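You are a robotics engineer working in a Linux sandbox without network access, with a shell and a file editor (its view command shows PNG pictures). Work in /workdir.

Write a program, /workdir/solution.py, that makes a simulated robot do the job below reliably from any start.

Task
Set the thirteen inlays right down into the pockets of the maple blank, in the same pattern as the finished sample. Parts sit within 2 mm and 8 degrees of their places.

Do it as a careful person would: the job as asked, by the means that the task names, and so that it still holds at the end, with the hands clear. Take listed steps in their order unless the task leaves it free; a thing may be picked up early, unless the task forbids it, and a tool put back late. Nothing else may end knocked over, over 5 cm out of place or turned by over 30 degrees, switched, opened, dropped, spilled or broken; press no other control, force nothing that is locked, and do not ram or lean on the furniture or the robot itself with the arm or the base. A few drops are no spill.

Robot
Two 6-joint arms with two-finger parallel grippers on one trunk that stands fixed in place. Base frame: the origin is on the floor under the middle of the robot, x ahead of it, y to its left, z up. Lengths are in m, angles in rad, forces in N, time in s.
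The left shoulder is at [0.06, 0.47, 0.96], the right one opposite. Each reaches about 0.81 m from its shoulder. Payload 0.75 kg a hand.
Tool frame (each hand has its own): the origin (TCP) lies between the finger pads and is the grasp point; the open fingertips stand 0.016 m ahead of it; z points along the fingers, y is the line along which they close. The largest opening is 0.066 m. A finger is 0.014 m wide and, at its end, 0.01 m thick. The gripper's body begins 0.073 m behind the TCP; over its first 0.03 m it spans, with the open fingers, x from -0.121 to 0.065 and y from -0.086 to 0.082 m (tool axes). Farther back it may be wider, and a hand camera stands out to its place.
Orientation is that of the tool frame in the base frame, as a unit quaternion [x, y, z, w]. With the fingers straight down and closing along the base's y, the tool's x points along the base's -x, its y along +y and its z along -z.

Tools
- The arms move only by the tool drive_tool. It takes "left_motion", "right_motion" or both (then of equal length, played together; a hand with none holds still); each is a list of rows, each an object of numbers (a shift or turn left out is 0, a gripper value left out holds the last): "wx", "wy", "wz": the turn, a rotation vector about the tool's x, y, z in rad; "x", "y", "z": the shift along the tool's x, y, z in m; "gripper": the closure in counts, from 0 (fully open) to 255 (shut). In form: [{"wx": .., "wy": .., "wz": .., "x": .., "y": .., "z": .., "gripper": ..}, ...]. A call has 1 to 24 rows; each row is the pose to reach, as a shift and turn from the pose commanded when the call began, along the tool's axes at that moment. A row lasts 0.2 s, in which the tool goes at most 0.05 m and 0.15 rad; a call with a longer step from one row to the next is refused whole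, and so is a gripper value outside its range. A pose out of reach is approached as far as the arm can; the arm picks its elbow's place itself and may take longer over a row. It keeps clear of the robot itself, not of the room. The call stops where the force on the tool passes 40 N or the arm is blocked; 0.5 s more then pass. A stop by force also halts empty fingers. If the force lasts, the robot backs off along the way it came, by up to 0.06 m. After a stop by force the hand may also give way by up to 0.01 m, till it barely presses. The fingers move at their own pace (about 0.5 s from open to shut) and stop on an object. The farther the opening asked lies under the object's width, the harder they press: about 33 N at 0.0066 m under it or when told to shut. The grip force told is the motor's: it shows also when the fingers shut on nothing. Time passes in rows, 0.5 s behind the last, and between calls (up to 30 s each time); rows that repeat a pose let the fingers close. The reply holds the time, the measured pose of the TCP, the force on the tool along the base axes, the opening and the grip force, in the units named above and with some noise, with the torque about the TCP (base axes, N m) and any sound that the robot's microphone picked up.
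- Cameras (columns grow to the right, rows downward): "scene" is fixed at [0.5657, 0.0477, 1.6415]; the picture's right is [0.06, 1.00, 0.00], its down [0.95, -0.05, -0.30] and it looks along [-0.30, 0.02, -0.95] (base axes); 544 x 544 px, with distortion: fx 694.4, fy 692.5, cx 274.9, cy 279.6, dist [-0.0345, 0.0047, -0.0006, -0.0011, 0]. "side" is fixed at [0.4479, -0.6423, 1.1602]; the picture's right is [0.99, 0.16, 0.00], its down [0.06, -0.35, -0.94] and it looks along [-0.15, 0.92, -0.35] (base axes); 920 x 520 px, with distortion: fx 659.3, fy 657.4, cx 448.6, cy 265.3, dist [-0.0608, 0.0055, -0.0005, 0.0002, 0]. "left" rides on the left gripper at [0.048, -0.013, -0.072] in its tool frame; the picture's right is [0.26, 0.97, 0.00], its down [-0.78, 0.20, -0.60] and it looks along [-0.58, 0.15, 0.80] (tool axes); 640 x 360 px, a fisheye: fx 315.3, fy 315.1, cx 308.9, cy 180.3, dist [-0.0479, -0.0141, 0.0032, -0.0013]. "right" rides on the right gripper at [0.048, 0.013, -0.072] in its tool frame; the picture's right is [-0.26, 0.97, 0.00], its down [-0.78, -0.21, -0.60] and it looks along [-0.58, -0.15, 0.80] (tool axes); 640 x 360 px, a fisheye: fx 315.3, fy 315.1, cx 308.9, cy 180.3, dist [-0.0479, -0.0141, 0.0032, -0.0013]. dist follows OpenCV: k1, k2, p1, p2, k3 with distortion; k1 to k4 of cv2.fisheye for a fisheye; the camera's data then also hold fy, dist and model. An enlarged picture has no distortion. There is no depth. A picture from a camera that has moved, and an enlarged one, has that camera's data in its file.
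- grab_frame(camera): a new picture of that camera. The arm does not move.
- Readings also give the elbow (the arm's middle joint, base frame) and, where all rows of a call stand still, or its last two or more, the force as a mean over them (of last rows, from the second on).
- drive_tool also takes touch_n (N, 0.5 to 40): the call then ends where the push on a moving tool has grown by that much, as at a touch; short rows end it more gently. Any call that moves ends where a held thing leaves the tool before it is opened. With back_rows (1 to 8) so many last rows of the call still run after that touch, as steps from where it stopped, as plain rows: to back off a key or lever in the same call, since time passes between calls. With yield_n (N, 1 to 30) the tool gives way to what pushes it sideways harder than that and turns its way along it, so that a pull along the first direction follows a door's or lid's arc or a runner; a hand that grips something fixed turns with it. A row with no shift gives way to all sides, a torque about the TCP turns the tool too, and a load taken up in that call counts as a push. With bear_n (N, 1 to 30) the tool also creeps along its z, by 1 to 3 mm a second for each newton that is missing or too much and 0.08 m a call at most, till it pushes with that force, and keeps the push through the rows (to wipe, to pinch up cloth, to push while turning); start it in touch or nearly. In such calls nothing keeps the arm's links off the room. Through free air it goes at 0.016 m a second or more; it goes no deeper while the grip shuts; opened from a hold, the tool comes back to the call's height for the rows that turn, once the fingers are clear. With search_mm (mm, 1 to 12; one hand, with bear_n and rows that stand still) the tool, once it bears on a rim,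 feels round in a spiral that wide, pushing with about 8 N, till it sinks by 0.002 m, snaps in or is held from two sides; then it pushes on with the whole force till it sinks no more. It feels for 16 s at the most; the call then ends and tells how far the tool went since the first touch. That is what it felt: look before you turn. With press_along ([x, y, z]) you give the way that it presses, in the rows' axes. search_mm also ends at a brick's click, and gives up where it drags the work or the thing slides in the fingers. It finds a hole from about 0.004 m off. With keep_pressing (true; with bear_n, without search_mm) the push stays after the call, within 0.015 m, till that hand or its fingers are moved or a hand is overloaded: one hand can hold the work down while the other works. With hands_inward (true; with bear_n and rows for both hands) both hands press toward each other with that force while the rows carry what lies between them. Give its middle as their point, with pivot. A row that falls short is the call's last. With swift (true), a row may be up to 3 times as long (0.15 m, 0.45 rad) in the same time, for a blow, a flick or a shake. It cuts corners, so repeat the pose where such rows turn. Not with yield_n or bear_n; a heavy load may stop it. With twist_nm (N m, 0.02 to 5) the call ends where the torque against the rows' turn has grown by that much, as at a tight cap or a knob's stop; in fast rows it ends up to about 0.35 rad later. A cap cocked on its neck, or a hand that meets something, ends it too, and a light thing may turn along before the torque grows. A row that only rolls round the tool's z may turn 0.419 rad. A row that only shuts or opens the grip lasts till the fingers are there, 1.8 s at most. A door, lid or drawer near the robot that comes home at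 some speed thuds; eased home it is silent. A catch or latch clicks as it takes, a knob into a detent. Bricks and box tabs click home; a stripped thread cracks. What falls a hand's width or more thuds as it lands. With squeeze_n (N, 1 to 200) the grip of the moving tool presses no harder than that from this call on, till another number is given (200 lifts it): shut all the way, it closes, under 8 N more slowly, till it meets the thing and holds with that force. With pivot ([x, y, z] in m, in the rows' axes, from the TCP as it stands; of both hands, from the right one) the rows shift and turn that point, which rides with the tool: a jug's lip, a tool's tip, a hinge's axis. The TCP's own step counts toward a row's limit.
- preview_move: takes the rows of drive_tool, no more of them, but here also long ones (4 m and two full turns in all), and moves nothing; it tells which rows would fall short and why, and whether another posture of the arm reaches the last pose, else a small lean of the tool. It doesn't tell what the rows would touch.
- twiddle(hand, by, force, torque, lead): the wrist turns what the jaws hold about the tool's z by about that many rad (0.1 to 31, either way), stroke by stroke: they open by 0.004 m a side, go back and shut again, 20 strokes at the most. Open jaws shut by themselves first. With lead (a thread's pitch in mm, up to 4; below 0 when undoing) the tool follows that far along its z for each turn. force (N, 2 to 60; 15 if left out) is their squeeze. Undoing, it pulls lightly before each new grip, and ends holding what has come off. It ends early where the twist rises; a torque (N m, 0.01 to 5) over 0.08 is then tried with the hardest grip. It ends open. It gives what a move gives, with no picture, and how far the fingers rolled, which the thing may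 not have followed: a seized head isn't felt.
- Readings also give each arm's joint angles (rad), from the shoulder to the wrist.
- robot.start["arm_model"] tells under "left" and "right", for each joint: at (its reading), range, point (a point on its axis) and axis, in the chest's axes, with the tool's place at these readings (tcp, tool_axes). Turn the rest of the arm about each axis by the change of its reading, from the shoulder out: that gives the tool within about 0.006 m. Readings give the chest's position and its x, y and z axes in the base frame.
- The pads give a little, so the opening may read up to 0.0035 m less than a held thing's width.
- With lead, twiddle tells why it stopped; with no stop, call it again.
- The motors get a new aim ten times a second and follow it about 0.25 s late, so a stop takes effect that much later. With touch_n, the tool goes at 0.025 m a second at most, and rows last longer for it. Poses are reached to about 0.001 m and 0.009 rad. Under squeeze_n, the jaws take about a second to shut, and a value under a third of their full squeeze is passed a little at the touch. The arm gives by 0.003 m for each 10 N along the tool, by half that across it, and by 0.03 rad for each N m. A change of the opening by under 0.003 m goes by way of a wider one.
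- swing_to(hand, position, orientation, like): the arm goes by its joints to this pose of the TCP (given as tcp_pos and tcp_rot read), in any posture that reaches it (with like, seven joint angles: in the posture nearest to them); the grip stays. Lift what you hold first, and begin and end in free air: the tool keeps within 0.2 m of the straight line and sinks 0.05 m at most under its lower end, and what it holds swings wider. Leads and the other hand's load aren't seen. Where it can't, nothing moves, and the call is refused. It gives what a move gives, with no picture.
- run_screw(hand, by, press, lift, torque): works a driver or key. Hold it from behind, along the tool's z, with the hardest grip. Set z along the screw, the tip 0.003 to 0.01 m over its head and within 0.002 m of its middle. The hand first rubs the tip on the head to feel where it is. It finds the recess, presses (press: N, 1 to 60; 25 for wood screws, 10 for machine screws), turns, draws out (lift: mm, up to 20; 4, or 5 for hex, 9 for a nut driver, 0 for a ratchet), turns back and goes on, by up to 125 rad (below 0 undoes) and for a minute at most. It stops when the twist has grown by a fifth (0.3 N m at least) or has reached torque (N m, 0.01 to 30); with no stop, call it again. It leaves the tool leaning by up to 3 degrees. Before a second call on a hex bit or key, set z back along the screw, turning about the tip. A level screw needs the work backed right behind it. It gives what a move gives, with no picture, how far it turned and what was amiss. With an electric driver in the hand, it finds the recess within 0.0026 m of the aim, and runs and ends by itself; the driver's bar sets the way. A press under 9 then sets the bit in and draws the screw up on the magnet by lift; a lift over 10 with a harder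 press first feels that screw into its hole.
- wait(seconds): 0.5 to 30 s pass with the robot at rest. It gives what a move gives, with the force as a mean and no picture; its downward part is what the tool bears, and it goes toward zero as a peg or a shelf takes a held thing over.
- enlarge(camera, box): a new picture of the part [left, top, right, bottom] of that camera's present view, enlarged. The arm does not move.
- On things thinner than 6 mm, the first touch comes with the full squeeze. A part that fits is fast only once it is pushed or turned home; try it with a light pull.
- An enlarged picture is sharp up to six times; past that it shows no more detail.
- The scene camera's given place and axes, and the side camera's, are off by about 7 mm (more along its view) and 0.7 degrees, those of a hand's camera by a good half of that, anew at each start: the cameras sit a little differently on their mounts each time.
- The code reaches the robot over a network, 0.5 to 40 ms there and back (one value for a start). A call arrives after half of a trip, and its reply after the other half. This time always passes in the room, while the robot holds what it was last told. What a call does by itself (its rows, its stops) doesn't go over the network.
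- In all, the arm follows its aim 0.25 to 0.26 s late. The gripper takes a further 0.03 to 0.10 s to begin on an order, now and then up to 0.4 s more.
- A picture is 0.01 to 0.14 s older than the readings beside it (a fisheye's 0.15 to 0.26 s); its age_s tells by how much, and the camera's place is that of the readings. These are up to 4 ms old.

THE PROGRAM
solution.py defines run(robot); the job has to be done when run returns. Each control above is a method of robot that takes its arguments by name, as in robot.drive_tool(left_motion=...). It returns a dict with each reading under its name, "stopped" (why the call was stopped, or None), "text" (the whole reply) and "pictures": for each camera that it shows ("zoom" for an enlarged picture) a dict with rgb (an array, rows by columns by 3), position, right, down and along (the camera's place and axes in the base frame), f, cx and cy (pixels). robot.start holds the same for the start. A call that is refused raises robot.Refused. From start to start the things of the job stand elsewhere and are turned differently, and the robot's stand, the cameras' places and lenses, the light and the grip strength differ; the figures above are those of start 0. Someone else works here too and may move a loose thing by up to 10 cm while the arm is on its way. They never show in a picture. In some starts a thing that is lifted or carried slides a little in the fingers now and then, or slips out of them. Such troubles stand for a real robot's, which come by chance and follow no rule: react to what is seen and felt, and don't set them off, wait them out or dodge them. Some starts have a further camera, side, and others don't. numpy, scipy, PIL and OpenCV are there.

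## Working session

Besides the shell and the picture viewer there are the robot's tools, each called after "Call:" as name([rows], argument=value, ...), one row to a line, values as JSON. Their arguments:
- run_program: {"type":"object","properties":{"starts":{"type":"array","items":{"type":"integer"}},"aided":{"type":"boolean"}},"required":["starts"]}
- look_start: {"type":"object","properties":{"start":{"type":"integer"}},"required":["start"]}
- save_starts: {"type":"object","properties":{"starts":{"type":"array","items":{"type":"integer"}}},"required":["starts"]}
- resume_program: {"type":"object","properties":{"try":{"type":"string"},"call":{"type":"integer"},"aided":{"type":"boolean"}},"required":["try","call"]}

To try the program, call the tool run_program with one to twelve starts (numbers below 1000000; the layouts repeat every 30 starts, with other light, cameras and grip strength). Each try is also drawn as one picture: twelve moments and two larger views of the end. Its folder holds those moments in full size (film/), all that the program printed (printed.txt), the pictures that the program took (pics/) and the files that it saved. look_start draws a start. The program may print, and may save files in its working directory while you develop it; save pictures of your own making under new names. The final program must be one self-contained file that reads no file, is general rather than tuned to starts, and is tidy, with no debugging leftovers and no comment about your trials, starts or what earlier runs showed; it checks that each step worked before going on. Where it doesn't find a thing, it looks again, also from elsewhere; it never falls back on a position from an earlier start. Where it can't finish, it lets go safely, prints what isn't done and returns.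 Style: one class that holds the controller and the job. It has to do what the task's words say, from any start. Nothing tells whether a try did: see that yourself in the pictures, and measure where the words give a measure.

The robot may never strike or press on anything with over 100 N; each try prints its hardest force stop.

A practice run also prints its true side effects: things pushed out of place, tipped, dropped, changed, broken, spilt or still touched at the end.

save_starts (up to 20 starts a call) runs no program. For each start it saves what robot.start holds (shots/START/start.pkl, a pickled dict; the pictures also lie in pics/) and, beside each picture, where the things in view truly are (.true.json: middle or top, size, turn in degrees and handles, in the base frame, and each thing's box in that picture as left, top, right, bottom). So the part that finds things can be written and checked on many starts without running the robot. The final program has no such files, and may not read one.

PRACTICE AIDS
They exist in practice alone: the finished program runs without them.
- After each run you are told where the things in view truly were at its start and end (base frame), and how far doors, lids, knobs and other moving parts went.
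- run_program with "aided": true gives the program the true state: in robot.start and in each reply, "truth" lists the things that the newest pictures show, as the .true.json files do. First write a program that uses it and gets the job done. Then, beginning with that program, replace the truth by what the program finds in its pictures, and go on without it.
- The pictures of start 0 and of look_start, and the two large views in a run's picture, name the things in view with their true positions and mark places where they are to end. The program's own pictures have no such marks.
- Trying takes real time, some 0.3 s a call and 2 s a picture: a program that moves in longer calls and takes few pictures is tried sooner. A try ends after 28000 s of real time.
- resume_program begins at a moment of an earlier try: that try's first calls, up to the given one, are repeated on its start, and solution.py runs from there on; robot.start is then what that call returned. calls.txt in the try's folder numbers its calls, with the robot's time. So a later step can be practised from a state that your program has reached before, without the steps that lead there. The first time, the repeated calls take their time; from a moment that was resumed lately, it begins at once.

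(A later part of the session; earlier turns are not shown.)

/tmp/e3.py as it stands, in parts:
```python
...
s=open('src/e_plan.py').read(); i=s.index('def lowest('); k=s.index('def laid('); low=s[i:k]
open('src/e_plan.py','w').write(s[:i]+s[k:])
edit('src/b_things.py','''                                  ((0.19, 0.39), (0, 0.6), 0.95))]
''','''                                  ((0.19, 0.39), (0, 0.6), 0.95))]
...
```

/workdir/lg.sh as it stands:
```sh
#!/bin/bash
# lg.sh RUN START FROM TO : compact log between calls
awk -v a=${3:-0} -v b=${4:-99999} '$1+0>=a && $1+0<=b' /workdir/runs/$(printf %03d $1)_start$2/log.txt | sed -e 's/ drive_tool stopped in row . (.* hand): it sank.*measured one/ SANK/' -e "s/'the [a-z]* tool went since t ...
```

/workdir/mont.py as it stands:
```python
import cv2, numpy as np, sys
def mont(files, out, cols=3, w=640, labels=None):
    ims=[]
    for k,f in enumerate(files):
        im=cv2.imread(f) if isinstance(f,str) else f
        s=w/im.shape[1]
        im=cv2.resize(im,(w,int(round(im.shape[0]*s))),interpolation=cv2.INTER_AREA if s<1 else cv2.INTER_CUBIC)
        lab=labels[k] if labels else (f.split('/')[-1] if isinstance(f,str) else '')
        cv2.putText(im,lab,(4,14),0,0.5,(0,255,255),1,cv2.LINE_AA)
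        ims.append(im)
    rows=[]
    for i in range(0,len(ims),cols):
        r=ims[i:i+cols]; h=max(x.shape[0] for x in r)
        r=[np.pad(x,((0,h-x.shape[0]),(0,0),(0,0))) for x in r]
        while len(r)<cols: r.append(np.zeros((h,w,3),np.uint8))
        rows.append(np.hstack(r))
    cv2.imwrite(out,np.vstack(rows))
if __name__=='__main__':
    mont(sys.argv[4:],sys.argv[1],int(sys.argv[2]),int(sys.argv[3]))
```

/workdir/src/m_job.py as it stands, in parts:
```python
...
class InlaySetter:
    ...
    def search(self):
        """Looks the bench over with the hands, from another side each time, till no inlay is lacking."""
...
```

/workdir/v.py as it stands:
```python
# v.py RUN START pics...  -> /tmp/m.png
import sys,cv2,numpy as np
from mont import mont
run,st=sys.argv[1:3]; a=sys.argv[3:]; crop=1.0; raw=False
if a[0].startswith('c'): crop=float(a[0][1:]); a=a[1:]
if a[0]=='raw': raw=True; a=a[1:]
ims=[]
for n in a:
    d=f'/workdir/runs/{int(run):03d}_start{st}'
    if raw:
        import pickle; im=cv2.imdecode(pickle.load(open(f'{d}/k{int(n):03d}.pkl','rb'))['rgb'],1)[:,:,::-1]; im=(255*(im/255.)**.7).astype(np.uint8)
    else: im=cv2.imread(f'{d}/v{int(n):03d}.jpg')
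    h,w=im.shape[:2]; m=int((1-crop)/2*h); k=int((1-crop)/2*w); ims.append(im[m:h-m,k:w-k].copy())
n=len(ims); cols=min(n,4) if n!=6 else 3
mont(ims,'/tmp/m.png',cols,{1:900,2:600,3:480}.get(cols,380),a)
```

View /tmp/m.png

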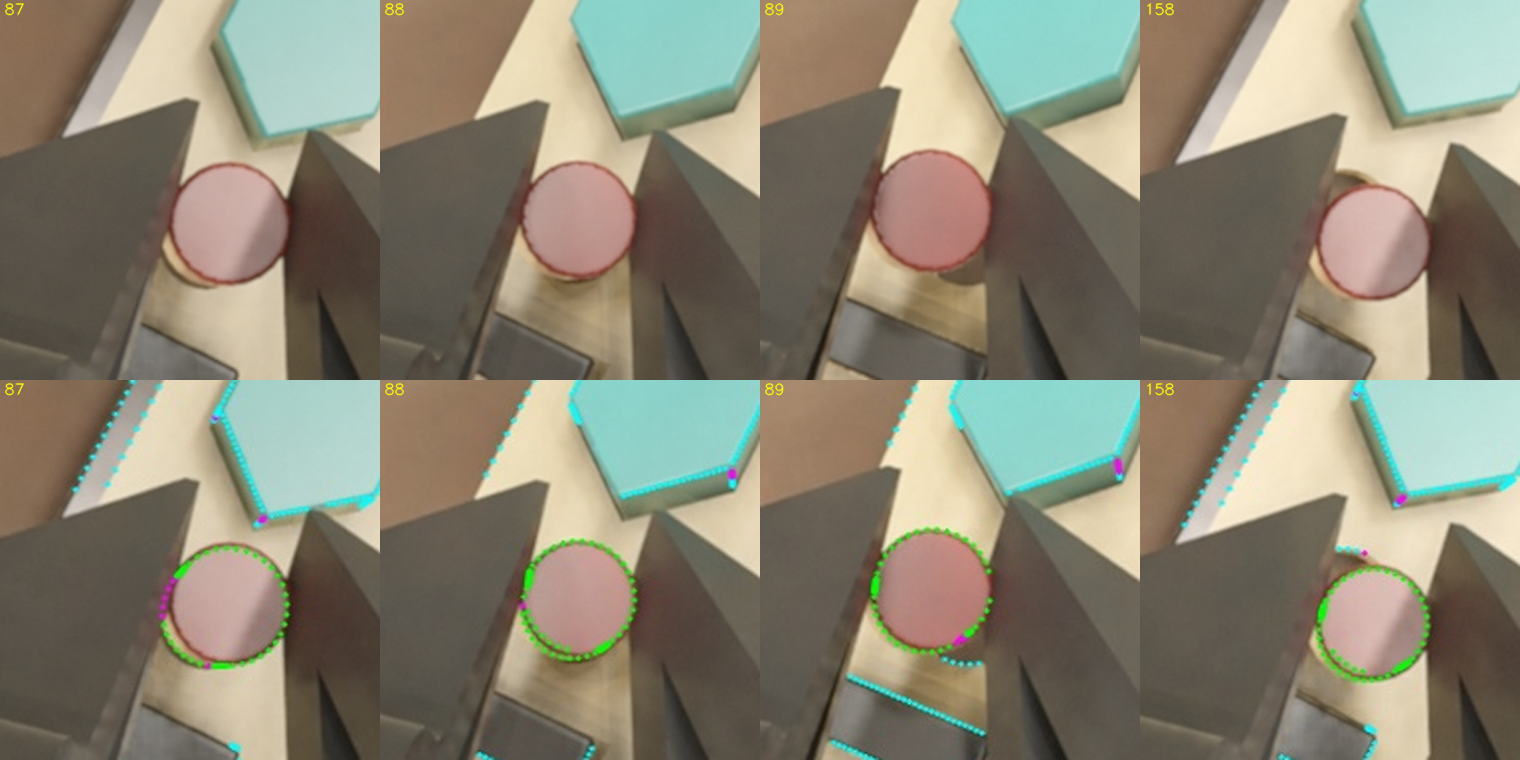

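```bash
cd /workdir; ./lg.sh 28 314 555 900 | grep -v 'blank pic' | grep -v overview| cut -c1-140; sed -n 330,420p src/c_vision.py
```

```text
 563 1217 found pic 168 red dot (603.4 69.0 794.7) t43 y111 s0.92
 563 1217 survey 1 lacking {('red', 'dot')}
 563 1217 plan 7 red dot (603.4 69.0 794.7) t43 y111 s0.92 cost 4.4 left w12 slant 26>12 roll -11 rest (517.2 52.0 753.5) t0
 569 1217 found pic 169 red dot (603.4 69.0 794.7) t43 y111 s0.92
 569 1217 survey 1 lacking {('red', 'dot')}
 571 1230 found pic 170 red dot (597.8 70.3 794.7) t44 y119 s0.90
 577 1241 found pic 173 red dot (600.4 69.0 794.7) t44 y140 s0.92
 579 1248 found pic 174 red dot (597.1 67.9 794.0) t90 y141 s0.74
 581 1251 found pic 175 red dot (599.1 66.2 794.7) t46 y169 s0.78
 585 1262 found pic 176 red dot (593.5 61.0 794.6) t48 y180 s0.80
 589 1269 SEARCHED 1 1 lacking {('red', 'dot')}
 589 1269 plan 7 red dot (593.5 61.0 794.6) t48 y180 s0.80 cost 3.0 left w12 slant 25>27 roll 10 seat
 597 1275 found pic 179 red dot (603.4 68.9 794.7) t42 y163 s0.91
 597 1275 survey 2 lacking {('red', 'dot')}
 605 1296 found pic 183 red dot (599.9 69.6 794.7) t43 y159 s0.90
 610 1307 found pic 184 red dot (598.3 61.9 794.7) t42 y140 s0.79
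 616 1318 found pic 187 red dot (600.8 162.1 793.5) t73 y88 s0.76
 616 1318 found pic 187 red dot (599.4 62.6 794.1) t65 y-88 s0.82
 616 1318 SEARCHED 2 2 lacking set()
 616 1318 plan 7 red dot (600.8 162.1 793.5) t73 y88 s0.76 cost inf
 623 1332 MISHAP the red dot is not where it was seen
 632 1338 found pic 190 red dot (603.4 69.0 794.7) t43 y111 s0.92
 632 1338 survey 1 lacking {('red', 'dot')}
 632 1338 plan 7 red dot (603.4 69.0 794.7) t43 y111 s0.92 cost 4.4 left w12 slant 26>12 roll -11 rest (517.2 52.0 753.5) t0
 638 1338 found pic 191 red dot (603.4 69.0 794.7) t43 y111 s0.92
 638 1338 survey 1 lacking {('red', 'dot')}
 647 1367 found pic 195 red dot (601.2 68.6 794.7) t44 y163 s0.89
 649 1371 found pic 196 red dot (597.5 69.2 794.5) t31 y90 s0.88
 651 1375 found pic 197 red dot (595.9 68.7 794.7) t45 y147 s0.86
 659 1393 SEARCHED 3 1 lacking {('red', 'dot')}
 659 1393 plan 7 red dot (595.9 68.7 794.7) t45 y147 s0.86 cost 3.0 left w12 slant 26>27 roll 21 seat
 664 1405 found pic 201 red dot (599.8 67.7 794.6) t49 y130 s0.98
 666 1408 found pic 202 red dot (598.5 69.1 794.7) t43 y144 s0.95
 666 1408 plan 7 red dot (598.5 69.1 794.7) t43 y144 s0.95 cost 3.3 left w12 slant 24>27 roll 18 seat
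 668 1414 track pic 203 s0.96 c1.00 n37 [1.8 -2.3 -0.2 |1.0 -1.0 1.0] z 794.5
 671 1417 track pic 204 s0.82 c1.00 n39 [-0.0 0.5 -1.0 |-0.7 -0.6 -0.1] z 793.5
 672 1419 fingers 0.0 -> 10.7 hand (599.7 70.8 796.1)
 677 1432 held pic 205 True s0.67 c1.00 n37 first [-0.2 0.0 0.1 |-0.0 -0.0 -0.1] o10.7
 677 1432 off (-1.9 2.1 18.3) tilt 5.2
 679 1436 held pic 206 True s0.66 c1.00 n36 first [-0.2 0.1 -0.2 |-0.0 -0.8 -0.1] o10.7
 679 1436 off (3.4 0.4 16.8) tilt 15.2
 681 1439 held pic 207 True s0.64 c1.00 n35 first [0.0 -0.0 0.1 |0.0 0.2 0.0] o10.7
 681 1439 off (0.7 -0.1 12.4) tilt 15.6
 682 1445 ! drive_tool stopped in row 16 (left hand): the held thing left the tool; the commanded pose is now the measured one []
 682 1445 MISHAP the left arm stopped: stopped in row 16 (left hand): the held thing left the tool; the commanded pose is now the measured o
 691 1450 found pic 208 red dot (603.1 67.5 794.0) t65 y180 s0.91
 691 1450 survey 1 lacking {('red', 'dot')}
 691 1450 plan 7 red dot (603.1 67.5 794.0) t65 y180 s0.91 cost 8.4 left w12 slant 30>30 roll 6 rest (517.2 2.0 753.5) t0
 694 1462 found pic 209 red dot (599.5 66.9 794.3) t60 y170 s0.87
 694 1462 plan 7 red dot (599.5 66.9 794.3) t60 y170 s0.87 cost 6.4 left w12 slant 28>30 roll 15 seat
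 696 1468 track pic 210 s0.94 c0.99 n40 [0.6 -1.7 -0.3 |0.9 -0.9 1.3] z 794.0
 703 1477 track pic 211 s0.95 c1.00 n36 [-0.0 0.3 -0.6 |-0.0 -0.1 -0.4] z 793.4
 709 1486 track pic 212 s0.93 c1.00 n37 [-0.6 -0.7 -0.3 |-0.1 0.0 -0.9] z 793.1
 715 1494 track pic 213 s0.92 c1.00 n36 [1.7 -0.3 0.1 |-0.0 0.1 -0.7] z 793.2
 716 1495 fingers 0.0 -> 0.0 hand (595.9 66.0 797.9)
 717 1497 fingers 26.0 -> 26.2 hand (596.0 65.9 797.9)
 717 1497 MISHAP the fingers did not close on the red dot as they should
 726 1502 found pic 214 red dot (603.3 67.5 794.2) t62 y167 s0.91
 726 1502 survey 1 lacking {('red', 'dot')}
 726 1502 plan 7 red dot (603.3 67.5 794.2) t62 y167 s0.91 cost 9.9 left w12 slant 28>30 roll 1 rest (517.2 2.0 753.5) t0
 732 1502 found pic 215 red dot (603.3 67.5 794.2) t62 y-162 s0.92
 732 1502 survey 1 lacking {('red', 'dot')}
 740 1527 found pic 219 red dot (600.6 67.9 794.4) t58 y180 s0.86
 744 1537 found pic 221 red dot (598.9 64.6 794.1) t63 y-171 s0.94
 749 1547 found pic 222 red dot (597.3 61.4 794.4) t59 y173 s0.81
 751 1551 found pic 223 red dot (599.4 63.8 794.4) t57 y-154 s0.74
 753 1556 SEARCHED 4 1 lacking {('red', 'dot')}
 753 1556 plan 7 red dot (599.4 63.8 794.4) t57 y-154 s0.74 cost 3.9 left w12 slant 25>36 roll -16 seat
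 758 1568 found pic 225 red dot (599.1 64.6 794.4) t58 y-168 s0.90
 760 1572 found pic 226 red dot (600.1 66.3 794.4) t58 y-175 s0.93
 760 1572 plan 7 red dot (600.1 66.3 794.4) t58 y-175 s0.93 cost 6.8 left w12 slant 28>30 roll 1 seat
 763 1585 track pic 227 s0.84 c1.00 n56 [2.7 -1.4 -0.6 |1.2 -3.0 1.4] z 793.8
 772 1598 track pic 228 s0.88 c1.00 n56 [0.1 -0.3 -0.5 |0.0 0.0 0.2] z 793.2
 778 1606 track pic 229 s0.90 c1.00 n56 [0.3 0.1 -0.4 |-0.0 0.0 -0.0] z 792.8
 784 1614 track pic 230 s0.92 c1.00 n56 [0.0 -0.8 -0.1 |-0.0 0.0 -0.1] z 792.8
 785 1616 fingers 0.0 -> 0.0 hand (599.3 61.2 798.6)
 786 1617 fingers 20.0 -> 19.2 hand (597.2 59.5 798.0)
 786 1617 MISHAP the fingers did not close on the red dot as they should
 795 1622 found pic 231 red dot (604.4 66.4 793.4) t75 y-133 s0.87
 795 1622 survey 1 lacking {('red', 'dot')}
 795 1622 plan 7 red dot (604.4 66.4 793.4) t75 y-133 s0.87 cost inf
 798 1634 found pic 232 red dot (601.0 63.9 793.9) t68 y-178 s0.92
 798 1634 plan 7 red dot (601.0 63.9 793.9) t68 y-178 s0.92 cost inf
 798 1634 MISHAP the red dot cannot be reached
 807 1642 found pic 233 red dot (604.4 66.4 793.4) t74 y-132 s0.88
 807 1642 survey 1 lacking {('red', 'dot')}
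 807 1642 plan 7 red dot (604.4 66.4 793.4) t74 y-132 s0.88 cost inf
 813 1642 found pic 234 red dot (604.4 66.4 793.4) t75 y-133 s0.87
 813 1642 survey 1 lacking {('red', 'dot')}
 815 1656 found pic 235 red dot (598.6 68.2 794.1) t65 y-173 s0.87
 821 1668 found pic 238 red dot (602.6 65.7 793.8) t70 y-156 s0.84
 823 1673 found pic 239 red dot (603.2 64.4 793.6) t72 y-171 s0.92
 825 1678 found pic 240 red dot (599.1 64.6 793.7) t70 y-178 s0.88
 829 1687 found pic 241 red dot (597.0 61.6 794.1) t64 y-180 s0.87
 833 1694 SEARCHED 5 1 lacking {('red', 'dot')}
 833 1694 plan 7 red dot (597.0 61.6 794.1) t64 y-180 s0.87 cost 4.2 left w12 slant 28>42 roll 19 seat
 838 1706 found pic 244 red dot (600.6 66.6 793.9) t67 y-146 s0.72
 838 1706 plan 7 red dot (600.6 66.6 793.9) t67 y-146 s0.72 cost inf
 838 1706 MISHAP the red dot cannot be reached
 847 1714 found pic 245 red dot (604.5 66.5 793.4) t75 y-134 s0.87
 847 1714 survey 1 lacking {('red', 'dot')}
 853 1714 found pic 246 red dot (604.4 66.4 793.4) t75 y-134 s0.87
 853 1714 survey 1 lacking {('red', 'dot')}
 861 1737 found pic 250 red dot (602.9 64.9 793.8) t69 y-158 s0.89
 866 1748 found pic 251 red dot (600.0 59.9 794.0) t66 y-149 s0.82
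 866 1748 found pic 251 red dot (600.7 162.9 793.3) t77 y122 s0.69
 872 1760 found pic 254 red dot (601.8 158.6 793.5) t74 y85 s0.75
 872 1760 found pic 254 red dot (601.7 62.8 793.4) t75 y-116 s0.67
 874 1766 SEARCHED 6 2 lacking {('red', 'dot')}
 874 1766 plan 7 red dot (601.8 158.6 793.5) t74 y85 s0.75 cost inf
 880 1782 plan 7 red dot (601.8 158.6 793.5) t74 y85 s0.75 cost inf
 880 1782 MISHAP the red dot cannot be reached
 889 1788 found pic 258 red dot (604.4 66.4 793.4) t75 y-133 s0.87
 889 1788 survey 2 lacking {('red', 'dot')}
 889 1788 plan 7 red dot (601.8 158.6 793.5) t74 y85 s0.40 cost inf
 894 1805 MISHAP the red dot is not where it was seen


def fit_inlay(picture, shape, guess, prior, tint, reach=0.0, bottom=-np.inf):
    """Fits an inlay whose pose in the base frame is known to within reach, by its edges above the height bottom."""
    solid, camera, bodies = SOLIDS[shape], picture.at, picture.bodies

    def edges_for(at):
        edges = visible_edges(solid, inverse(at)[:3, 3])
        points = carry(camera @ at, edges.points)
        return some(edges, ~hidden(points, camera[:3, 3], bodies) & (points[:, 2] > bottom))

    centre = inverse(camera) @ guess
    start = slide(picture, [centre], edges_for, reach) if reach else centre
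    fit = fit_pose(picture, start, edges_for, prior, [2 * MM, 1 * MM, 0.5 * MM], centre)
    fit.pose, fit.coloured, fit.merit = camera @ fit.at, 0.0, -np.inf
    if fit.count:
        upper = carry(fit.pose, solid.corners[upper_corners(solid, fit.pose[:3, :3])])
        upper = np.vstack([upper.mean(0) + share * (upper - upper.mean(0)) for share in (0.25, 0.5, 0.75)])
        upper = upper[~hidden(upper, camera[:3, 3], bodies)]
        beside = carry(fit.pose, (fit.edges.points + 1.2 * MM * fit.edges.outward)[fit.edges.rim])
        fit.coloured = sample(tint, pixels(picture, upper)).mean() if len(upper) else 0.5
        fit.merit = fit.evidence + fit.count * 0.5 * (fit.coloured - 1 - sample(tint, pixels(picture, beside)).mean())
    return fit


def along_view(picture, at):
    """The variance of a fitted pose along the line of sight, where only its apparent size tells."""
    ray = np.r_[unit(carry(inverse(at), picture.at[:3, 3])), 0, 0, 0]
    return np.outer(ray, ray) * (2.5 * MM) ** 2


def refit_inlay(picture, inlay, guess, variance, reach, bottom=-np.inf):
    """Fits an inlay again and weighs the fit against the guess; the variances are in the inlay's frame."""
    prior = np.linalg.inv(variance + 4 * along_view(picture, guess))
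    fit = fit_inlay(picture, inlay.shape, guess, prior, paint(picture, inlay.colour), reach, bottom)
    noise = (np.linalg.inv(fit.information + spread(0.05, 0.5)) + along_view(picture, fit.pose)
             + scatter(0.15 * MM, 1 * DEG))
    gain = variance @ np.linalg.inv(variance + noise)
    fit.pose, fit.variance = guess @ untwist(gain @ twist(inverse(guess) @ fit.pose)), variance - gain @ variance
    return fit


def silhouette(picture, inlay):
    return cv2.convexHull(pixels(picture, carry(inlay.pose, SOLIDS[inlay.shape].corners)).astype(np.float32))


def overlap(one, other):
    return cv2.intersectConvexConvex(one, other)[0] / min(cv2.contourArea(one), cv2.contourArea(other))


def oddness(shape, at, resting, downhill):
    """How unlikely it is that an inlay lies so: on end, or leaning where there is nothing to lean on."""
    leaning_cost = 0.06 if downhill is None else 0.4 * (not propped(shape, at[:3, :3], downhill))
    return 0.2 + leaning_cost * (not resting) + 0.06 * max((at[2, 3] - lowest(shape, at)) / MM - 8, 0)


def find_inlays(picture, kinds, ground):
    """The inlays of these kinds, pairs of colour and shape, that a picture shows.

    ground(pixel) tells where the middle of an inlay seen at that pixel would be, or None for places to pass over,
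    and in which direction the ground steps down there: zero where it is even, None where it may lean any way.
    """
    middle = on_plane(picture, np.array(picture.rgb.shape[1::-1]) / 2, TABLE)
    scale, found = picture.f / carry(inverse(picture.at), middle)[2], []
    for colour in sorted({colour for colour, _ in kinds}):
        tint = paint(picture, colour)
        for outline in blobs(picture, colour, 3 * MM * scale):
            place, downhill = ground((outline.min(0) + outline.max(0)) / 2)
            if place is None:
                continue
            size = np.sqrt(cv2.contourArea(outline)) * carry(inverse(picture.at), place)[2] / picture.f
            guesses = [guess for kind, shape in kinds if kind == colour and 6.5 * MM < size < 40 * MM
                       for guess in guesses_for(picture, outline, place, shape, downhill)]
            guesses.sort(key=lambda guess: guess.cost)
            for guess in guesses[:12]:
                if guess.cost < min(2 * guesses[0].cost + 0.6 * MM, 2 * MM):
                    tilt = 0.3 * DEG if guess.resting else 10 * DEG
                    prior = spread([20 * MM, 20 * MM, 3 * MM], [tilt, tilt, 10 * DEG])
                    fit = fit_inlay(picture, guess.shape, guess.at, in_frame(prior, guess.at[:3, :3]), tint)
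                    fit.merit -= fit.count * oddness(guess.shape, fit.pose, guess.resting, downhill)
                    if fit.support > 0.55 and fit.coloured > 0.5 and fit.merit > -0.45 * fit.count:
                        found.append(Record(**vars(fit), colour=colour, shape=guess.shape, resting=guess.resting))
    best = []
    for inlay in sorted(found, key=lambda inlay: -inlay.merit):
        if all(overlap(silhouette(picture, inlay), silhouette(picture, other)) < 0.4 for other in best):
            best.append(inlay)
    return best
```

```bash
cd /workdir; cat > slid.py <<'EOF'
import glob,re,sys
for f in sorted(sum((glob.glob(f'runs/{r}_start*/log.txt') for r in sys.argv[1:]),[])):
    L=open(f).read().split('\n'); shape=None
    for i,l in enumerate(L):
        m=re.search(r'plan \d+ (\w+ \w+)',l)
        if m: shape=m.group(1)
        if 'SLID' in l:
            out=[]
            for k in L[i+1:]:
                if 'RESULT' in k: out.append(re.search(r'\(.*?\)',k).group(0))
                if 'SLID' in k: out.append('slid'); break
                m=re.search(r'(HOME|OUT|PROUD|MISHAP.*|found pic)',k)
                if m: out.append(m.group(1)[:34]); break
            m=re.search(r'pic (\d+) \w+ (s[\d.]+).*SLID(\(.*?\)) (\[.*\])',l)
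            print(f[5:17].replace('_start',' '),shape,*m.groups(),*out[-3:])
EOF
python3 slid.py 023 025 027 028 | awk '{print}' | cut -c1-150 > /tmp/slid.txt; wc -l /tmp/slid.txt; grep dot /tmp/slid.txt
```

```text
44 /tmp/slid.txt
023 211 red dot 83 s0.89 (0.69) [-2.9 0.9 5.2 |-0.8 0.6 -2.2] (0.7 1.1 -1.5) OUT
023 211 red dot 124 s0.77 (0.63) [0.1 -0.3 -0.9 |0.3 8.4 -0.3] (1.1 -0.2 2.2) HOME
023 223 red dot 63 s0.84 (0.66) [-1.9 -0.8 3.5 |0.6 0.6 1.5] (-0.5 -0.1 -1.0) OUT
023 226 red dot 65 s0.80 (0.69) [-0.4 -0.1 0.5 |0.6 3.0 1.1] (-0.1 -0.2 -1.0) HOME
027 288 black dot 44 s0.75 (0.53) [1.0 -1.1 0.5 |-0.4 0.9 -0.0] (0.3 0.5 0.7) HOME
027 288 red dot 133 s0.87 (0.61) [1.8 -0.9 -0.8 |0.3 0.4 0.1] (-0.2 -0.9 2.6) (-0.2 -0.6 2.4) HOME
027 288 red dot 150 s0.86 (0.63) [-0.5 -1.0 -0.8 |0.2 1.0 0.5] (0.5 -0.1 1.5) HOME
027 292 red dot 148 s0.77 (0.55) [-2.9 -0.2 0.8 |-0.2 -0.9 0.5] (0.9 -0.1 -0.2) PROUD
028 299 red dot 61 s0.76 (0.64) [-2.8 -0.5 3.4 |-0.2 -3.2 -1.1] (2.1 3.4 1.2) (-0.5 0.3 -0.5) HOME
028 314 red dot 88 s0.81 (0.69) [-1.2 0.7 2.7 |-0.9 -3.1 -4.4] (1.7 -1.7 0.2) OUT
028 314 red dot 158 s0.88 (0.68) [-2.0 1.1 5.3 |-0.7 -3.5 -3.6] (1.4 -1.1 -0.1) OUT
```

```bash
cd /workdir; grep -v dot /tmp/slid.txt; ls runs | sed 's/_start.*//' | uniq -c | tail -12; for r in 023 025 027 028; do grep -h -c 'held pic' runs/${r}_start*/log.txt | paste -sd+ | bc; done
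```

```text
023 212 teal lozenge 69 s0.92 (0.63) [0.2 -0.5 0.3 |7.1 0.9 -2.6] (-0.2 -0.5 1.8) HOME
023 213 teal bar 50 s0.89 (0.52) [-1.4 -0.2 -2.0 |0.4 -0.8 0.2] (-0.5 0.7 0.9) HOME
023 213 black bar 80 s0.76 (0.50) [-2.6 0.1 -0.5 |0.5 0.3 -0.5] (-0.3 0.6 1.2) HOME
023 215 teal bar 29 s0.81 (0.46) [-0.1 -0.0 0.6 |5.2 -1.4 -1.4] (-0.9 1.0 1.5) HOME
023 215 red arrow 120 s0.87 (0.69) [1.1 1.2 0.5 |-0.3 -1.0 -1.1] (-1.9 1.5 -1.2) OUT
023 216 purple diamond 110 s0.83 (0.61) [1.6 0.2 -2.3 |-0.0 -10.7 -2.2] found pic
023 219 black bar 51 s0.88 (0.82) [0.7 -0.5 -4.9 |3.2 -0.4 2.7] (1.1 1.6 3.0) (1.3 1.6 2.8) OUT
023 221 black bar 40 s0.85 (0.66) [-0.2 -1.3 -0.6 |1.9 -0.9 2.0] (-0.5 -1.2 -0.6) OUT
023 227 black bar 42 s0.65 (0.59) [1.3 0.5 -3.5 |1.3 -1.0 -0.8] slid
023 227 black bar 43 s0.62 (0.56) [0.2 0.0 -0.7 |1.1 -0.4 0.3] (-1.4 1.0 4.5) (-0.7 0.2 3.1) HOME
027 285 purple diamond 148 s0.82 (0.66) [-1.1 -0.4 2.0 |2.1 0.7 0.8] (1.2 0.4 3.9) (0.4 -0.5 1.0) HOME
027 288 red arrow 18 s0.89 (0.76) [0.7 -0.9 -1.3 |-0.5 -1.6 -0.4] (4.5 0.6 6.1) (-0.8 -1.3 2.1) HOME
027 288 black bar 54 s0.85 (0.68) [-1.7 -0.5 2.2 |-0.0 -0.3 -0.3] (1.3 -0.5 2.0) OUT
027 288 black bar 67 s0.82 (0.84) [-0.6 0.3 1.8 |-0.4 3.0 0.7] (1.1 -0.1 1.9) HOME
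027 288 purple diamond 126 s0.81 (0.68) [-0.5 -0.9 1.3 |0.1 0.9 0.4] (0.3 -0.2 1.1) HOME
027 289 purple diamond 104 s0.81 (0.67) [-0.1 0.1 0.1 |-0.5 -0.7 0.4] (0.3 -0.0 0.2) HOME
027 289 red arrow 120 s0.89 (0.79) [-1.0 0.5 -3.4 |-1.1 9.3 0.1] (-0.9 0.7 3.0) HOME
027 292 teal lozenge 158 s0.94 (0.69) [-1.7 -0.4 1.5 |5.5 -0.2 -1.7] (0.0 -0.2 2.5) HOME
028 294 black bar 90 s0.68 (0.69) [-0.1 -0.6 2.8 |2.3 -2.4 -0.3] (0.3 1.5 2.8) (0.4 2.0 2.3) HOME
028 294 purple diamond 105 s0.86 (0.71) [4.2 -0.3 -3.1 |-0.4 5.4 0.1] found pic
028 296 teal bar 88 s0.77 (0.69) [-0.1 0.2 1.9 |-0.1 -0.1 -0.9] (0.3 0.1 -0.2) HOME
028 296 red arrow 128 s0.73 (0.57) [-1.0 -0.8 2.2 |6.1 0.5 -0.4] MISHAP the right arm stopped: stop
028 298 purple diamond 108 s0.87 (0.88) [0.4 -0.5 1.9 |-1.0 -1.2 0.3] (0.8 -0.3 2.2) OUT
028 298 purple diamond 165 s0.83 (0.18) [-4.4 0.0 1.6 |-2.0 -17.2 -5.1] MISHAP the purple diamond sits bad
028 299 teal bar 28 s0.89 (0.59) [3.3 0.4 -0.7 |-0.4 0.9 0.3] (-0.8 1.8 1.8) HOME
028 303 black bar 88 s0.84 (0.79) [-2.9 -0.7 1.7 |2.4 -0.5 1.1] (1.3 -2.2 4.5) (3.4 0.7 4.6) MISHAP the black bar does not go i
028 303 teal lozenge 156 s0.90 (0.26) [1.2 0.1 3.4 |0.0 1.0 0.5] (0.9 0.3 2.6) (1.2 0.3 0.1) HOME
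028 307 teal lozenge 67 s0.86 (0.43) [0.8 -0.6 3.1 |7.2 6.0 -2.9] (-0.4 0.2 0.7) HOME
028 307 purple diamond 153 s0.84 (0.80) [1.4 0.1 -3.3 |0.2 -0.1 -0.0] (2.0 -0.1 3.2) (1.4 -0.3 3.6) HOME
028 307 red arrow 252 s0.64 (0.28) [-1.1 0.6 1.9 |-1.2 0.2 -0.1] (-0.6 3.1 2.8) slid
028 307 red arrow 254 s0.82 (0.58) [-0.3 -1.0 0.4 |-1.1 -5.7 1.1] (-0.6 1.5 2.4) PROUD
028 308 black bar 100 s0.70 (0.71) [-2.6 0.0 3.1 |-1.5 -11.4 1.4] MISHAP the black bar sits badly in
028 322 teal lozenge 129 s0.89 (0.60) [0.7 -0.3 -1.1 |8.5 -1.5 -2.4] (-0.8 -0.4 2.1) HOME
     12 020
     12 021
     12 022
     12 023
      8 024
     12 026
     12 027
     12 028bash: bc: command not found
bash: bc: command not found
grep: runs/025_start*/log.txt: No such file or directory
bash: bc: command not found
bash: bc: command not found
```

```bash
cd /workdir; cat > outs.py <<'EOF'
import glob,re,sys,collections
tot=collections.Counter()
for f in sorted(sum((glob.glob(f'runs/{r}_start*/log.txt') for r in sys.argv[1:]),[])):
    L=open(f).read().split('\n'); shape=None; res=None
    for i,l in enumerate(L):
        m=re.search(r'plan \d+ (\w+ \w+)',l)
        if m: shape=m.group(1)
        if 'ENTER' in l: ent=' '.join(l.split()[3:9]); pressed=''
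        if 'PRESS sway' in l: pressed='P'
        if 'held pic' in l: held=re.search(r'pic (\d+) \w+ (s[\d.]+)',l).groups()
        if 'RESULT' in l: res=re.search(r'\(.*?\)',l).group(0)
        if 'MISHAP' in l: res=None
        m=re.search(r' (HOME|OUT|PROUD) ',l)
        if m and res:
            tot[shape.split()[1],m.group(1)]+=1
            if m.group(1)!='HOME':
                end=next(re.search(r'HOME|MISHAP',k).group(0) for k in L[i:] if re.search(r'HOME|MISHAP',k))
                print(f[5:17].replace('_start',' '),l.split()[0],shape.split()[0],ent,*held,pressed,res,m.group(1),end)
            res=None
print(sorted(tot.items()))
EOF
python3 outs.py 023 025 027 028
```

```text
023 211 287 red dot 7 left sl30 tilt13 wend0 84 s0.74  (0.7 1.1 -1.5) OUT MISHAP
023 213 335 red dot 5 right sl48 tilt8 wend0 99 s0.80  (-0.9 -0.1 0.6) PROUD HOME
023 215 406 red arrow 12 left sl14 tilt13 wend5 122 s0.84  (-1.9 1.5 -1.2) OUT MISHAP
023 219 228 black bar 4 right sl24 tilt5 wend5 79 s0.84 P (1.3 1.6 2.8) OUT MISHAP
023 221 61 red arrow 0 right sl6 tilt13 wend0 19 s0.93  (0.9 0.6 1.4) PROUD MISHAP
023 221 142 black bar 4 right sl2 tilt13 wend0 41 s0.89  (-0.5 -1.2 -0.6) OUT MISHAP
023 223 213 red dot 5 right sl25 tilt13 wend0 64 s0.78  (-0.5 -0.1 -1.0) OUT MISHAP
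027 288 175 black bar 4 right sl25 tilt8 wend0 54 s0.85  (1.3 -0.5 2.0) OUT MISHAP
027 292 351 black bar 4 right sl44 tilt13 wend12 103 s0.78  (0.6 1.2 1.7) OUT MISHAP
027 292 536 red dot 5 right sl47 tilt13 wend0 149 s0.77  (0.9 -0.1 -0.2) PROUD HOME
028 298 353 purple diamond 9 right sl44 tilt13 wend0 109 s0.80  (0.8 -0.3 2.2) OUT MISHAP
028 298 449 purple diamond 3 right sl18 tilt13 wend0 137 s0.88  (0.9 -0.7 2.1) OUT MISHAP
028 307 107 teal bar 2 right sl24 tilt13 wend0 30 s0.73  (1.7 -0.3 1.4) PROUD MISHAP
028 307 202 red dot 5 right sl44 tilt13 wend0 57 s0.86  (0.7 1.1 0.4) PROUD HOME
028 307 288 red dot 7 left sl44 tilt13 wend0 83 s0.82  (1.2 -0.5 -0.1) PROUD HOME
028 307 436 black dot 11 left sl37 tilt13 wend0 123 s0.80  (1.2 -2.3 -0.1) OUT MISHAP
028 307 931 red arrow 12 left sl26 tilt13 wend12 256 s0.84  (-0.6 1.5 2.4) PROUD HOME
028 314 286 red dot 7 left sl39 tilt13 wend0 89 s0.86  (1.7 -1.7 0.2) OUT MISHAP
028 314 529 red dot 7 left sl40 tilt13 wend0 159 s0.85  (1.4 -1.1 -0.1) OUT MISHAP
[(('arrow', 'HOME'), 72), (('arrow', 'OUT'), 1), (('arrow', 'PROUD'), 2), (('bar', 'HOME'), 144), (('bar', 'OUT'), 4), (('bar', 'PROUD'), 1), (('diamond', 'HOME'), 72), (('diamond', 'OUT'), 2), (('dot', 'HOME'), 139), (('dot', 'OUT'), 5), (('dot', 'PROUD'), 4), (('lozenge', 'HOME'), 36)]
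```

```bash
cd /workdir; ./lg.sh 28 307 415 900 | grep -v 'blank pic' | grep -E 'black dot|MISHAP|fingers|RESULT|ENTER|HOME|OUT|PROUD|SEARCHED|held pic 12' | grep -v survey| cut -c1-130 | head -90
```

```text
 416 928 found pic 119 black dot (491.4 39.6 746.5) t0 y8 s0.79
 416 928 plan 11 black dot (491.4 39.6 746.5) t0 y8 s0.79 cost 0.6 left w12 slant 36>36 roll -0 seat
 424 942 fingers 0.0 -> 11.0 hand (492.7 34.6 751.1)
 427 947 held pic 122 True s0.87 c1.00 n36 first [0.1 0.3 -1.6 |0.1 -0.5 0.4] o11.0
 429 952 held pic 123 True s0.80 c1.00 n36 first [0.0 0.0 0.0 |0.0 0.0 0.0] o11.0
 430 959 ENTER dot 11 left sl37 tilt13 wend0 down34 pull34 aim (-1.5 -0.0 0.0) F [-5. -2. 3.]
 431 959 RESULT (1.2 -2.3 -0.1) tilt 0.4
 432 961 fingers 24.0 -> 23.8 hand (606.9 85.2 791.1)
 436 972 OUT 11 pic 125 s0.13 c0.71 n54 [-0.4 0.9 2.1 |-2.7 1.9 0.1]
 438 976 OUT 11 pic 126 s0.35 c1.00 n30 [-0.2 -0.4 -3.9 |4.3 -2.7 0.1]
 440 981 OUT 11 pic 127 s0.24 c0.95 n54 [0.5 4.1 -1.4 |-13.2 2.9 0.4]
 440 981 MISHAP the black dot does not sit in its pocket
 449 987 found pic 128 black dot (444.3 -73.0 746.0) t90 y-87 s0.95
 449 987 found pic 128 black dot (604.7 92.2 794.0) t90 y19 s0.90
 459 1013 fingers 0.0 -> 6.8 hand (606.9 -118.2 797.5)
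 465 1026 ENTER bar 2 right sl36 tilt8 wend0 down36 pull11 aim (-1.5 -0.0 0.0) F [-7. -0. 3.]
 466 1026 RESULT (0.2 0.6 1.0) tilt 0.2
 467 1028 fingers 20.0 -> 19.7 hand (604.6 -119.1 792.7)
 472 1040 HOME 2 pic 135 s0.94 c1.00 n40 [0.0 0.1 -0.1 |-0.7 -1.6 -0.1]
 472 1040 plan 1 black dot (444.3 -73.0 746.0) t90 y-87 s0.95 cost 2.9 right w12 slant 25>52 roll 5 rest (432.3 -0.1 747.7) t14
 475 1049 found pic 136 black dot (443.1 -74.9 746.0) t90 y-87 s0.81
 475 1049 plan 1 black dot (443.1 -74.9 746.0) t90 y-87 s0.81 cost 2.9 right w12 slant 24>52 roll 5 rest (432.3 -0.1 747.7) t14
 485 1072 fingers 0.0 -> 11.0 hand (443.0 -78.0 743.2)
 492 1086 fingers 24.0 -> 23.9 hand (435.7 -0.9 746.3)
 496 1097 found pic 140 black dot (430.4 -2.4 746.5) t0 y-54 s0.80
 500 1112 found pic 141 black dot (431.2 0.3 746.5) t0 y146 s0.73
 500 1112 plan 1 black dot (431.2 0.3 746.5) t0 y146 s0.73 cost 0.3 right w12 slant 24>24 roll 0 seat
 509 1128 fingers 0.0 -> 10.7 hand (430.7 4.4 749.4)
 515 1142 ENTER dot 1 right sl24 tilt13 wend0 down3 pull3 aim (-1.5 0.0 0.0) F [-7. 1. 2.]
 516 1142 RESULT (0.2 -0.4 -0.5) tilt 0.4
 517 1144 fingers 24.0 -> 24.1 hand (603.0 -132.1 792.5)
 521 1154 HOME 1 pic 147 s0.96 c1.00 n29 [-0.0 0.0 -0.1 |-0.0 -1.1 0.0]
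 530 1172 fingers 0.0 -> 14.1 hand (480.0 -116.7 750.4)
 540 1195 ENTER diamond 3 right sl28 tilt13 wend5 down36 pull36 aim (-1.5 -0.0 0.0) F [-10. 1. 6.]
 541 1195 RESULT (2.0 -0.1 3.2) tilt 4.7
 544 1201 RESULT (1.4 -0.3 3.6) tilt 5.1
 545 1202 fingers 27.1 -> 27.4 hand (610.3 -88.5 793.1)
 548 1208 HOME 3 pic 157 s0.94 c1.00 n54 [-0.2 0.0 -0.4 |-0.5 -0.1 -0.1]
 548 1208 plan 11 black dot (604.7 92.2 794.0) t90 y19 s0.90 cost 4.5 left w12 slant 36>40 roll 5 rest (432.3 -0.1 747.7) t14
 553 1220 found pic 158 black dot (602.3 93.5 794.7) t41 y113 s0.89
 555 1224 found pic 159 black dot (602.3 91.9 794.7) t40 y94 s0.82
 555 1224 plan 11 black dot (602.3 91.9 794.7) t40 y94 s0.82 cost 2.9 left w12 slant 17>30 roll -14 seat
 567 1249 fingers 0.0 -> 11.5 hand (605.1 95.6 794.0)
 568 1250 MISHAP the left arm stopped: stopped in row 4 (left hand): the held thing left the tool; the commanded pose is now the m
 577 1256 found pic 162 black dot (605.2 91.6 794.5) t55 y36 s0.91
 577 1256 plan 11 black dot (605.2 91.6 794.5) t55 y36 s0.91 cost 11.2 left w12 slant 34>56 roll -17 rest (432.3 -0.1 748.4) t28
 583 1256 found pic 163 black dot (605.2 91.6 794.5) t56 y37 s0.91
 585 1268 found pic 164 black dot (598.2 93.5 794.6) t50 y139 s0.83
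 587 1274 found pic 165 black dot (601.7 92.7 794.4) t58 y40 s0.86
 591 1282 found pic 167 black dot (603.7 91.0 794.5) t55 y43 s0.86
 593 1285 found pic 168 black dot (599.0 89.7 794.5) t56 y43 s0.84
 593 1285 found pic 168 black dot (593.1 -65.4 794.0) t90 y-92 s0.65
 593 1285 SEARCHED 1 2 lacking set()
 593 1285 plan 11 black dot (593.1 -65.4 794.0) t90 y-92 s0.65 cost inf
 600 1301 MISHAP the black dot is not where it was seen
 609 1306 found pic 171 black dot (605.2 91.6 794.5) t56 y37 s0.89
 609 1306 plan 11 black dot (605.2 91.6 794.5) t56 y37 s0.89 cost 11.2 left w12 slant 34>56 roll -16 rest (432.3 -0.1 748.4) t28
 615 1306 found pic 172 black dot (605.2 91.6 794.5) t56 y36 s0.91
 628 1344 found pic 177 black dot (602.8 86.3 794.7) t40 y-77 s0.74
 634 1356 found pic 180 black dot (592.9 -78.5 794.0) t90 y-97 s0.75
 634 1356 SEARCHED 2 2 lacking set()
 634 1356 plan 11 black dot (592.9 -78.5 794.0) t90 y-97 s0.75 cost inf
 639 1368 MISHAP the black dot is not where it was seen
 648 1373 found pic 183 black dot (605.2 91.6 794.5) t56 y36 s0.91
 648 1373 plan 11 black dot (605.2 91.6 794.5) t56 y36 s0.91 cost 11.3 left w12 slant 34>56 roll -17 rest (432.3 -0.1 748.4) t28
 651 1384 found pic 184 black dot (601.1 91.2 794.3) t59 y35 s0.86
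 651 1384 plan 11 black dot (601.1 91.2 794.3) t59 y35 s0.86 cost 8.1 left w12 slant 30>56 roll -16 rest (432.3 -0.1 748.4) t28
 674 1420 MISHAP the left arm stopped: stopped in row 1 (left hand): the held thing left the tool; the commanded pose is now the m
 683 1425 found pic 189 black dot (609.0 91.1 794.5) t54 y40 s0.88
 683 1425 plan 11 black dot (609.0 91.1 794.5) t54 y40 s0.88 cost inf
 689 1425 found pic 190 black dot (609.0 91.1 794.5) t54 y40 s0.88
 692 1440 found pic 191 black dot (604.2 93.8 794.5) t55 y23 s0.80
 698 1451 found pic 194 black dot (605.3 89.7 794.3) t60 y35 s0.81
 710 1474 SEARCHED 3 1 lacking {('black', 'dot')}
 710 1474 plan 11 black dot (605.3 89.7 794.3) t60 y35 s0.81 cost inf
 715 1486 found pic 200 black dot (606.4 92.9 794.5) t55 y21 s0.82
 715 1486 plan 11 black dot (606.4 92.9 794.5) t55 y21 s0.82 cost 11.3 left w12 slant 32>56 roll -11 rest (432.3 -0.1 748.4) t28
 739 1522 fingers 0.0 -> 0.0 hand (610.0 88.3 797.1)
 740 1524 fingers 26.0 -> 26.0 hand (609.5 86.8 797.3)
 740 1524 MISHAP the fingers did not close on the black dot as they should
 749 1529 found pic 205 black dot (612.2 90.8 794.6) t50 y73 s0.88
 749 1529 plan 11 black dot (612.2 90.8 794.6) t50 y73 s0.88 cost 7.2 left w12 slant 28>48 roll -23 seat
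 752 1540 found pic 206 black dot (608.4 90.4 794.5) t54 y29 s0.80
 752 1540 plan 11 black dot (608.4 90.4 794.5) t54 y29 s0.80 cost inf
 752 1540 MISHAP the black dot cannot be reached
 761 1547 found pic 207 black dot (612.2 90.8 794.6) t47 y81 s0.89
 761 1547 plan 11 black dot (612.2 90.8 794.6) t47 y81 s0.89 cost 6.7 left w12 slant 25>54 roll 17 seat
 767 1547 found pic 208 black dot (612.2 90.8 794.6) t49 y57 s0.89
 769 1559 found pic 209 black dot (605.2 89.6 794.5) t55 y20 s0.85
 771 1564 found pic 210 black dot (607.4 91.3 794.2) t61 y11 s0.85
```

```bash
cd /workdir; cat > res.py <<'EOF'
import glob,re,sys,collections,numpy as np
rows=[]
for f in sorted(sum((glob.glob(f'runs/{r}_start*/log.txt') for r in sys.argv[1:]),[])):
    L=open(f).read().split('\n'); res=None
    for i,l in enumerate(L):
        if 'ENTER' in l: shape=l.split()[3]; sl=int(l.split()[6][2:]); wend=int(l.split()[8][4:]); pressed=0; F=[float(x) for x in re.search(r'F \[(.*)\]',l).group(1).split()]
        if 'PRESS sway' in l: pressed=1
        if 'RESULT' in l: res=[float(x) for x in re.search(r'\((.*?)\)',l).group(1).split()]
        if 'MISHAP' in l: res=None
        m=re.search(r' (HOME|OUT|PROUD) ',l)
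        if m and res: rows.append((shape,m.group(1),*res,pressed,sl,wend,F[2])); res=None
for sh in ('dot','other'):
    R=[r for r in rows if (r[0]=='dot')==(sh=='dot')]
    a=np.array([r[2:] for r in R]); ok=np.array([r[1]=='HOME' for r in R]); lat=np.hypot(a[:,0],a[:,1])
    print(sh,len(R),'mean',a[ok,:3].mean(0).round(2),'sd',a[ok,:3].std(0).round(2))
    for lo,hi in ((-9,-1),(-1,-.5),(-.5,0),(0,.5),(.5,1),(1,2),(2,9)):
        s=(a[:,2]>=lo)&(a[:,2]<hi); print('  z',lo,hi,s.sum(),(~ok[s]).sum())
    for lo,hi in ((0,.6),(.6,1),(1,1.3),(1.3,1.6),(1.6,2),(2,3)):
        s=(lat>=lo)&(lat<hi); print('  lat',lo,hi,s.sum(),(~ok[s]).sum())
    for lo,hi in ((0,15),(15,25),(25,35),(35,42),(42,70)):
        s=(a[:,4]>=lo)&(a[:,4]<hi); print('  slant',lo,hi,s.sum(),(~ok[s]).sum())
    print('  pressed',a[:,3].sum(),(~ok[a[:,3]>0]).sum())
EOF
python3 res.py 021 022 023 027 028
```

```text
dot 238 mean [ 0.12 -0.05  0.14] sd [0.44 0.39 0.68]
  z -9 -1 11 1
  z -1 -0.5 19 1
  z -0.5 0 54 5
  z 0 0.5 87 2
  z 0.5 1 39 1
  z 1 2 23 2
  z 2 9 5 1
  lat 0 0.6 172 3
  lat 0.6 1 40 2
  lat 1 1.3 10 0
  lat 1.3 1.6 7 3
  lat 1.6 2 4 1
  lat 2 3 5 4
  slant 0 15 50 0
  slant 15 25 80 0
  slant 25 35 35 4
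  slant 35 42 36 4
  slant 42 70 37 5
  pressed 7.0 0
other 548 mean [0.13 0.   0.27] sd [0.51 0.52 0.82]
  z -9 -1 27 2
  z -1 -0.5 47 1
  z -0.5 0 118 0
  z 0 0.5 143 0
  z 0.5 1 99 1
  z 1 2 88 5
  z 2 9 26 7
  lat 0 0.6 317 0
  lat 0.6 1 134 3
  lat 1 1.3 47 3
  lat 1.3 1.6 23 3
  lat 1.6 2 18 3
  lat 2 3 9 4
  slant 0 15 131 3
  slant 15 25 165 3
  slant 25 35 73 3
  slant 35 42 93 3
  slant 42 70 86 4
  pressed 40.0 1
```

```bash
cd /workdir; python3 v.py 28 314 165 167 204 207 209 213 226 230
```

```text
(no output)
```

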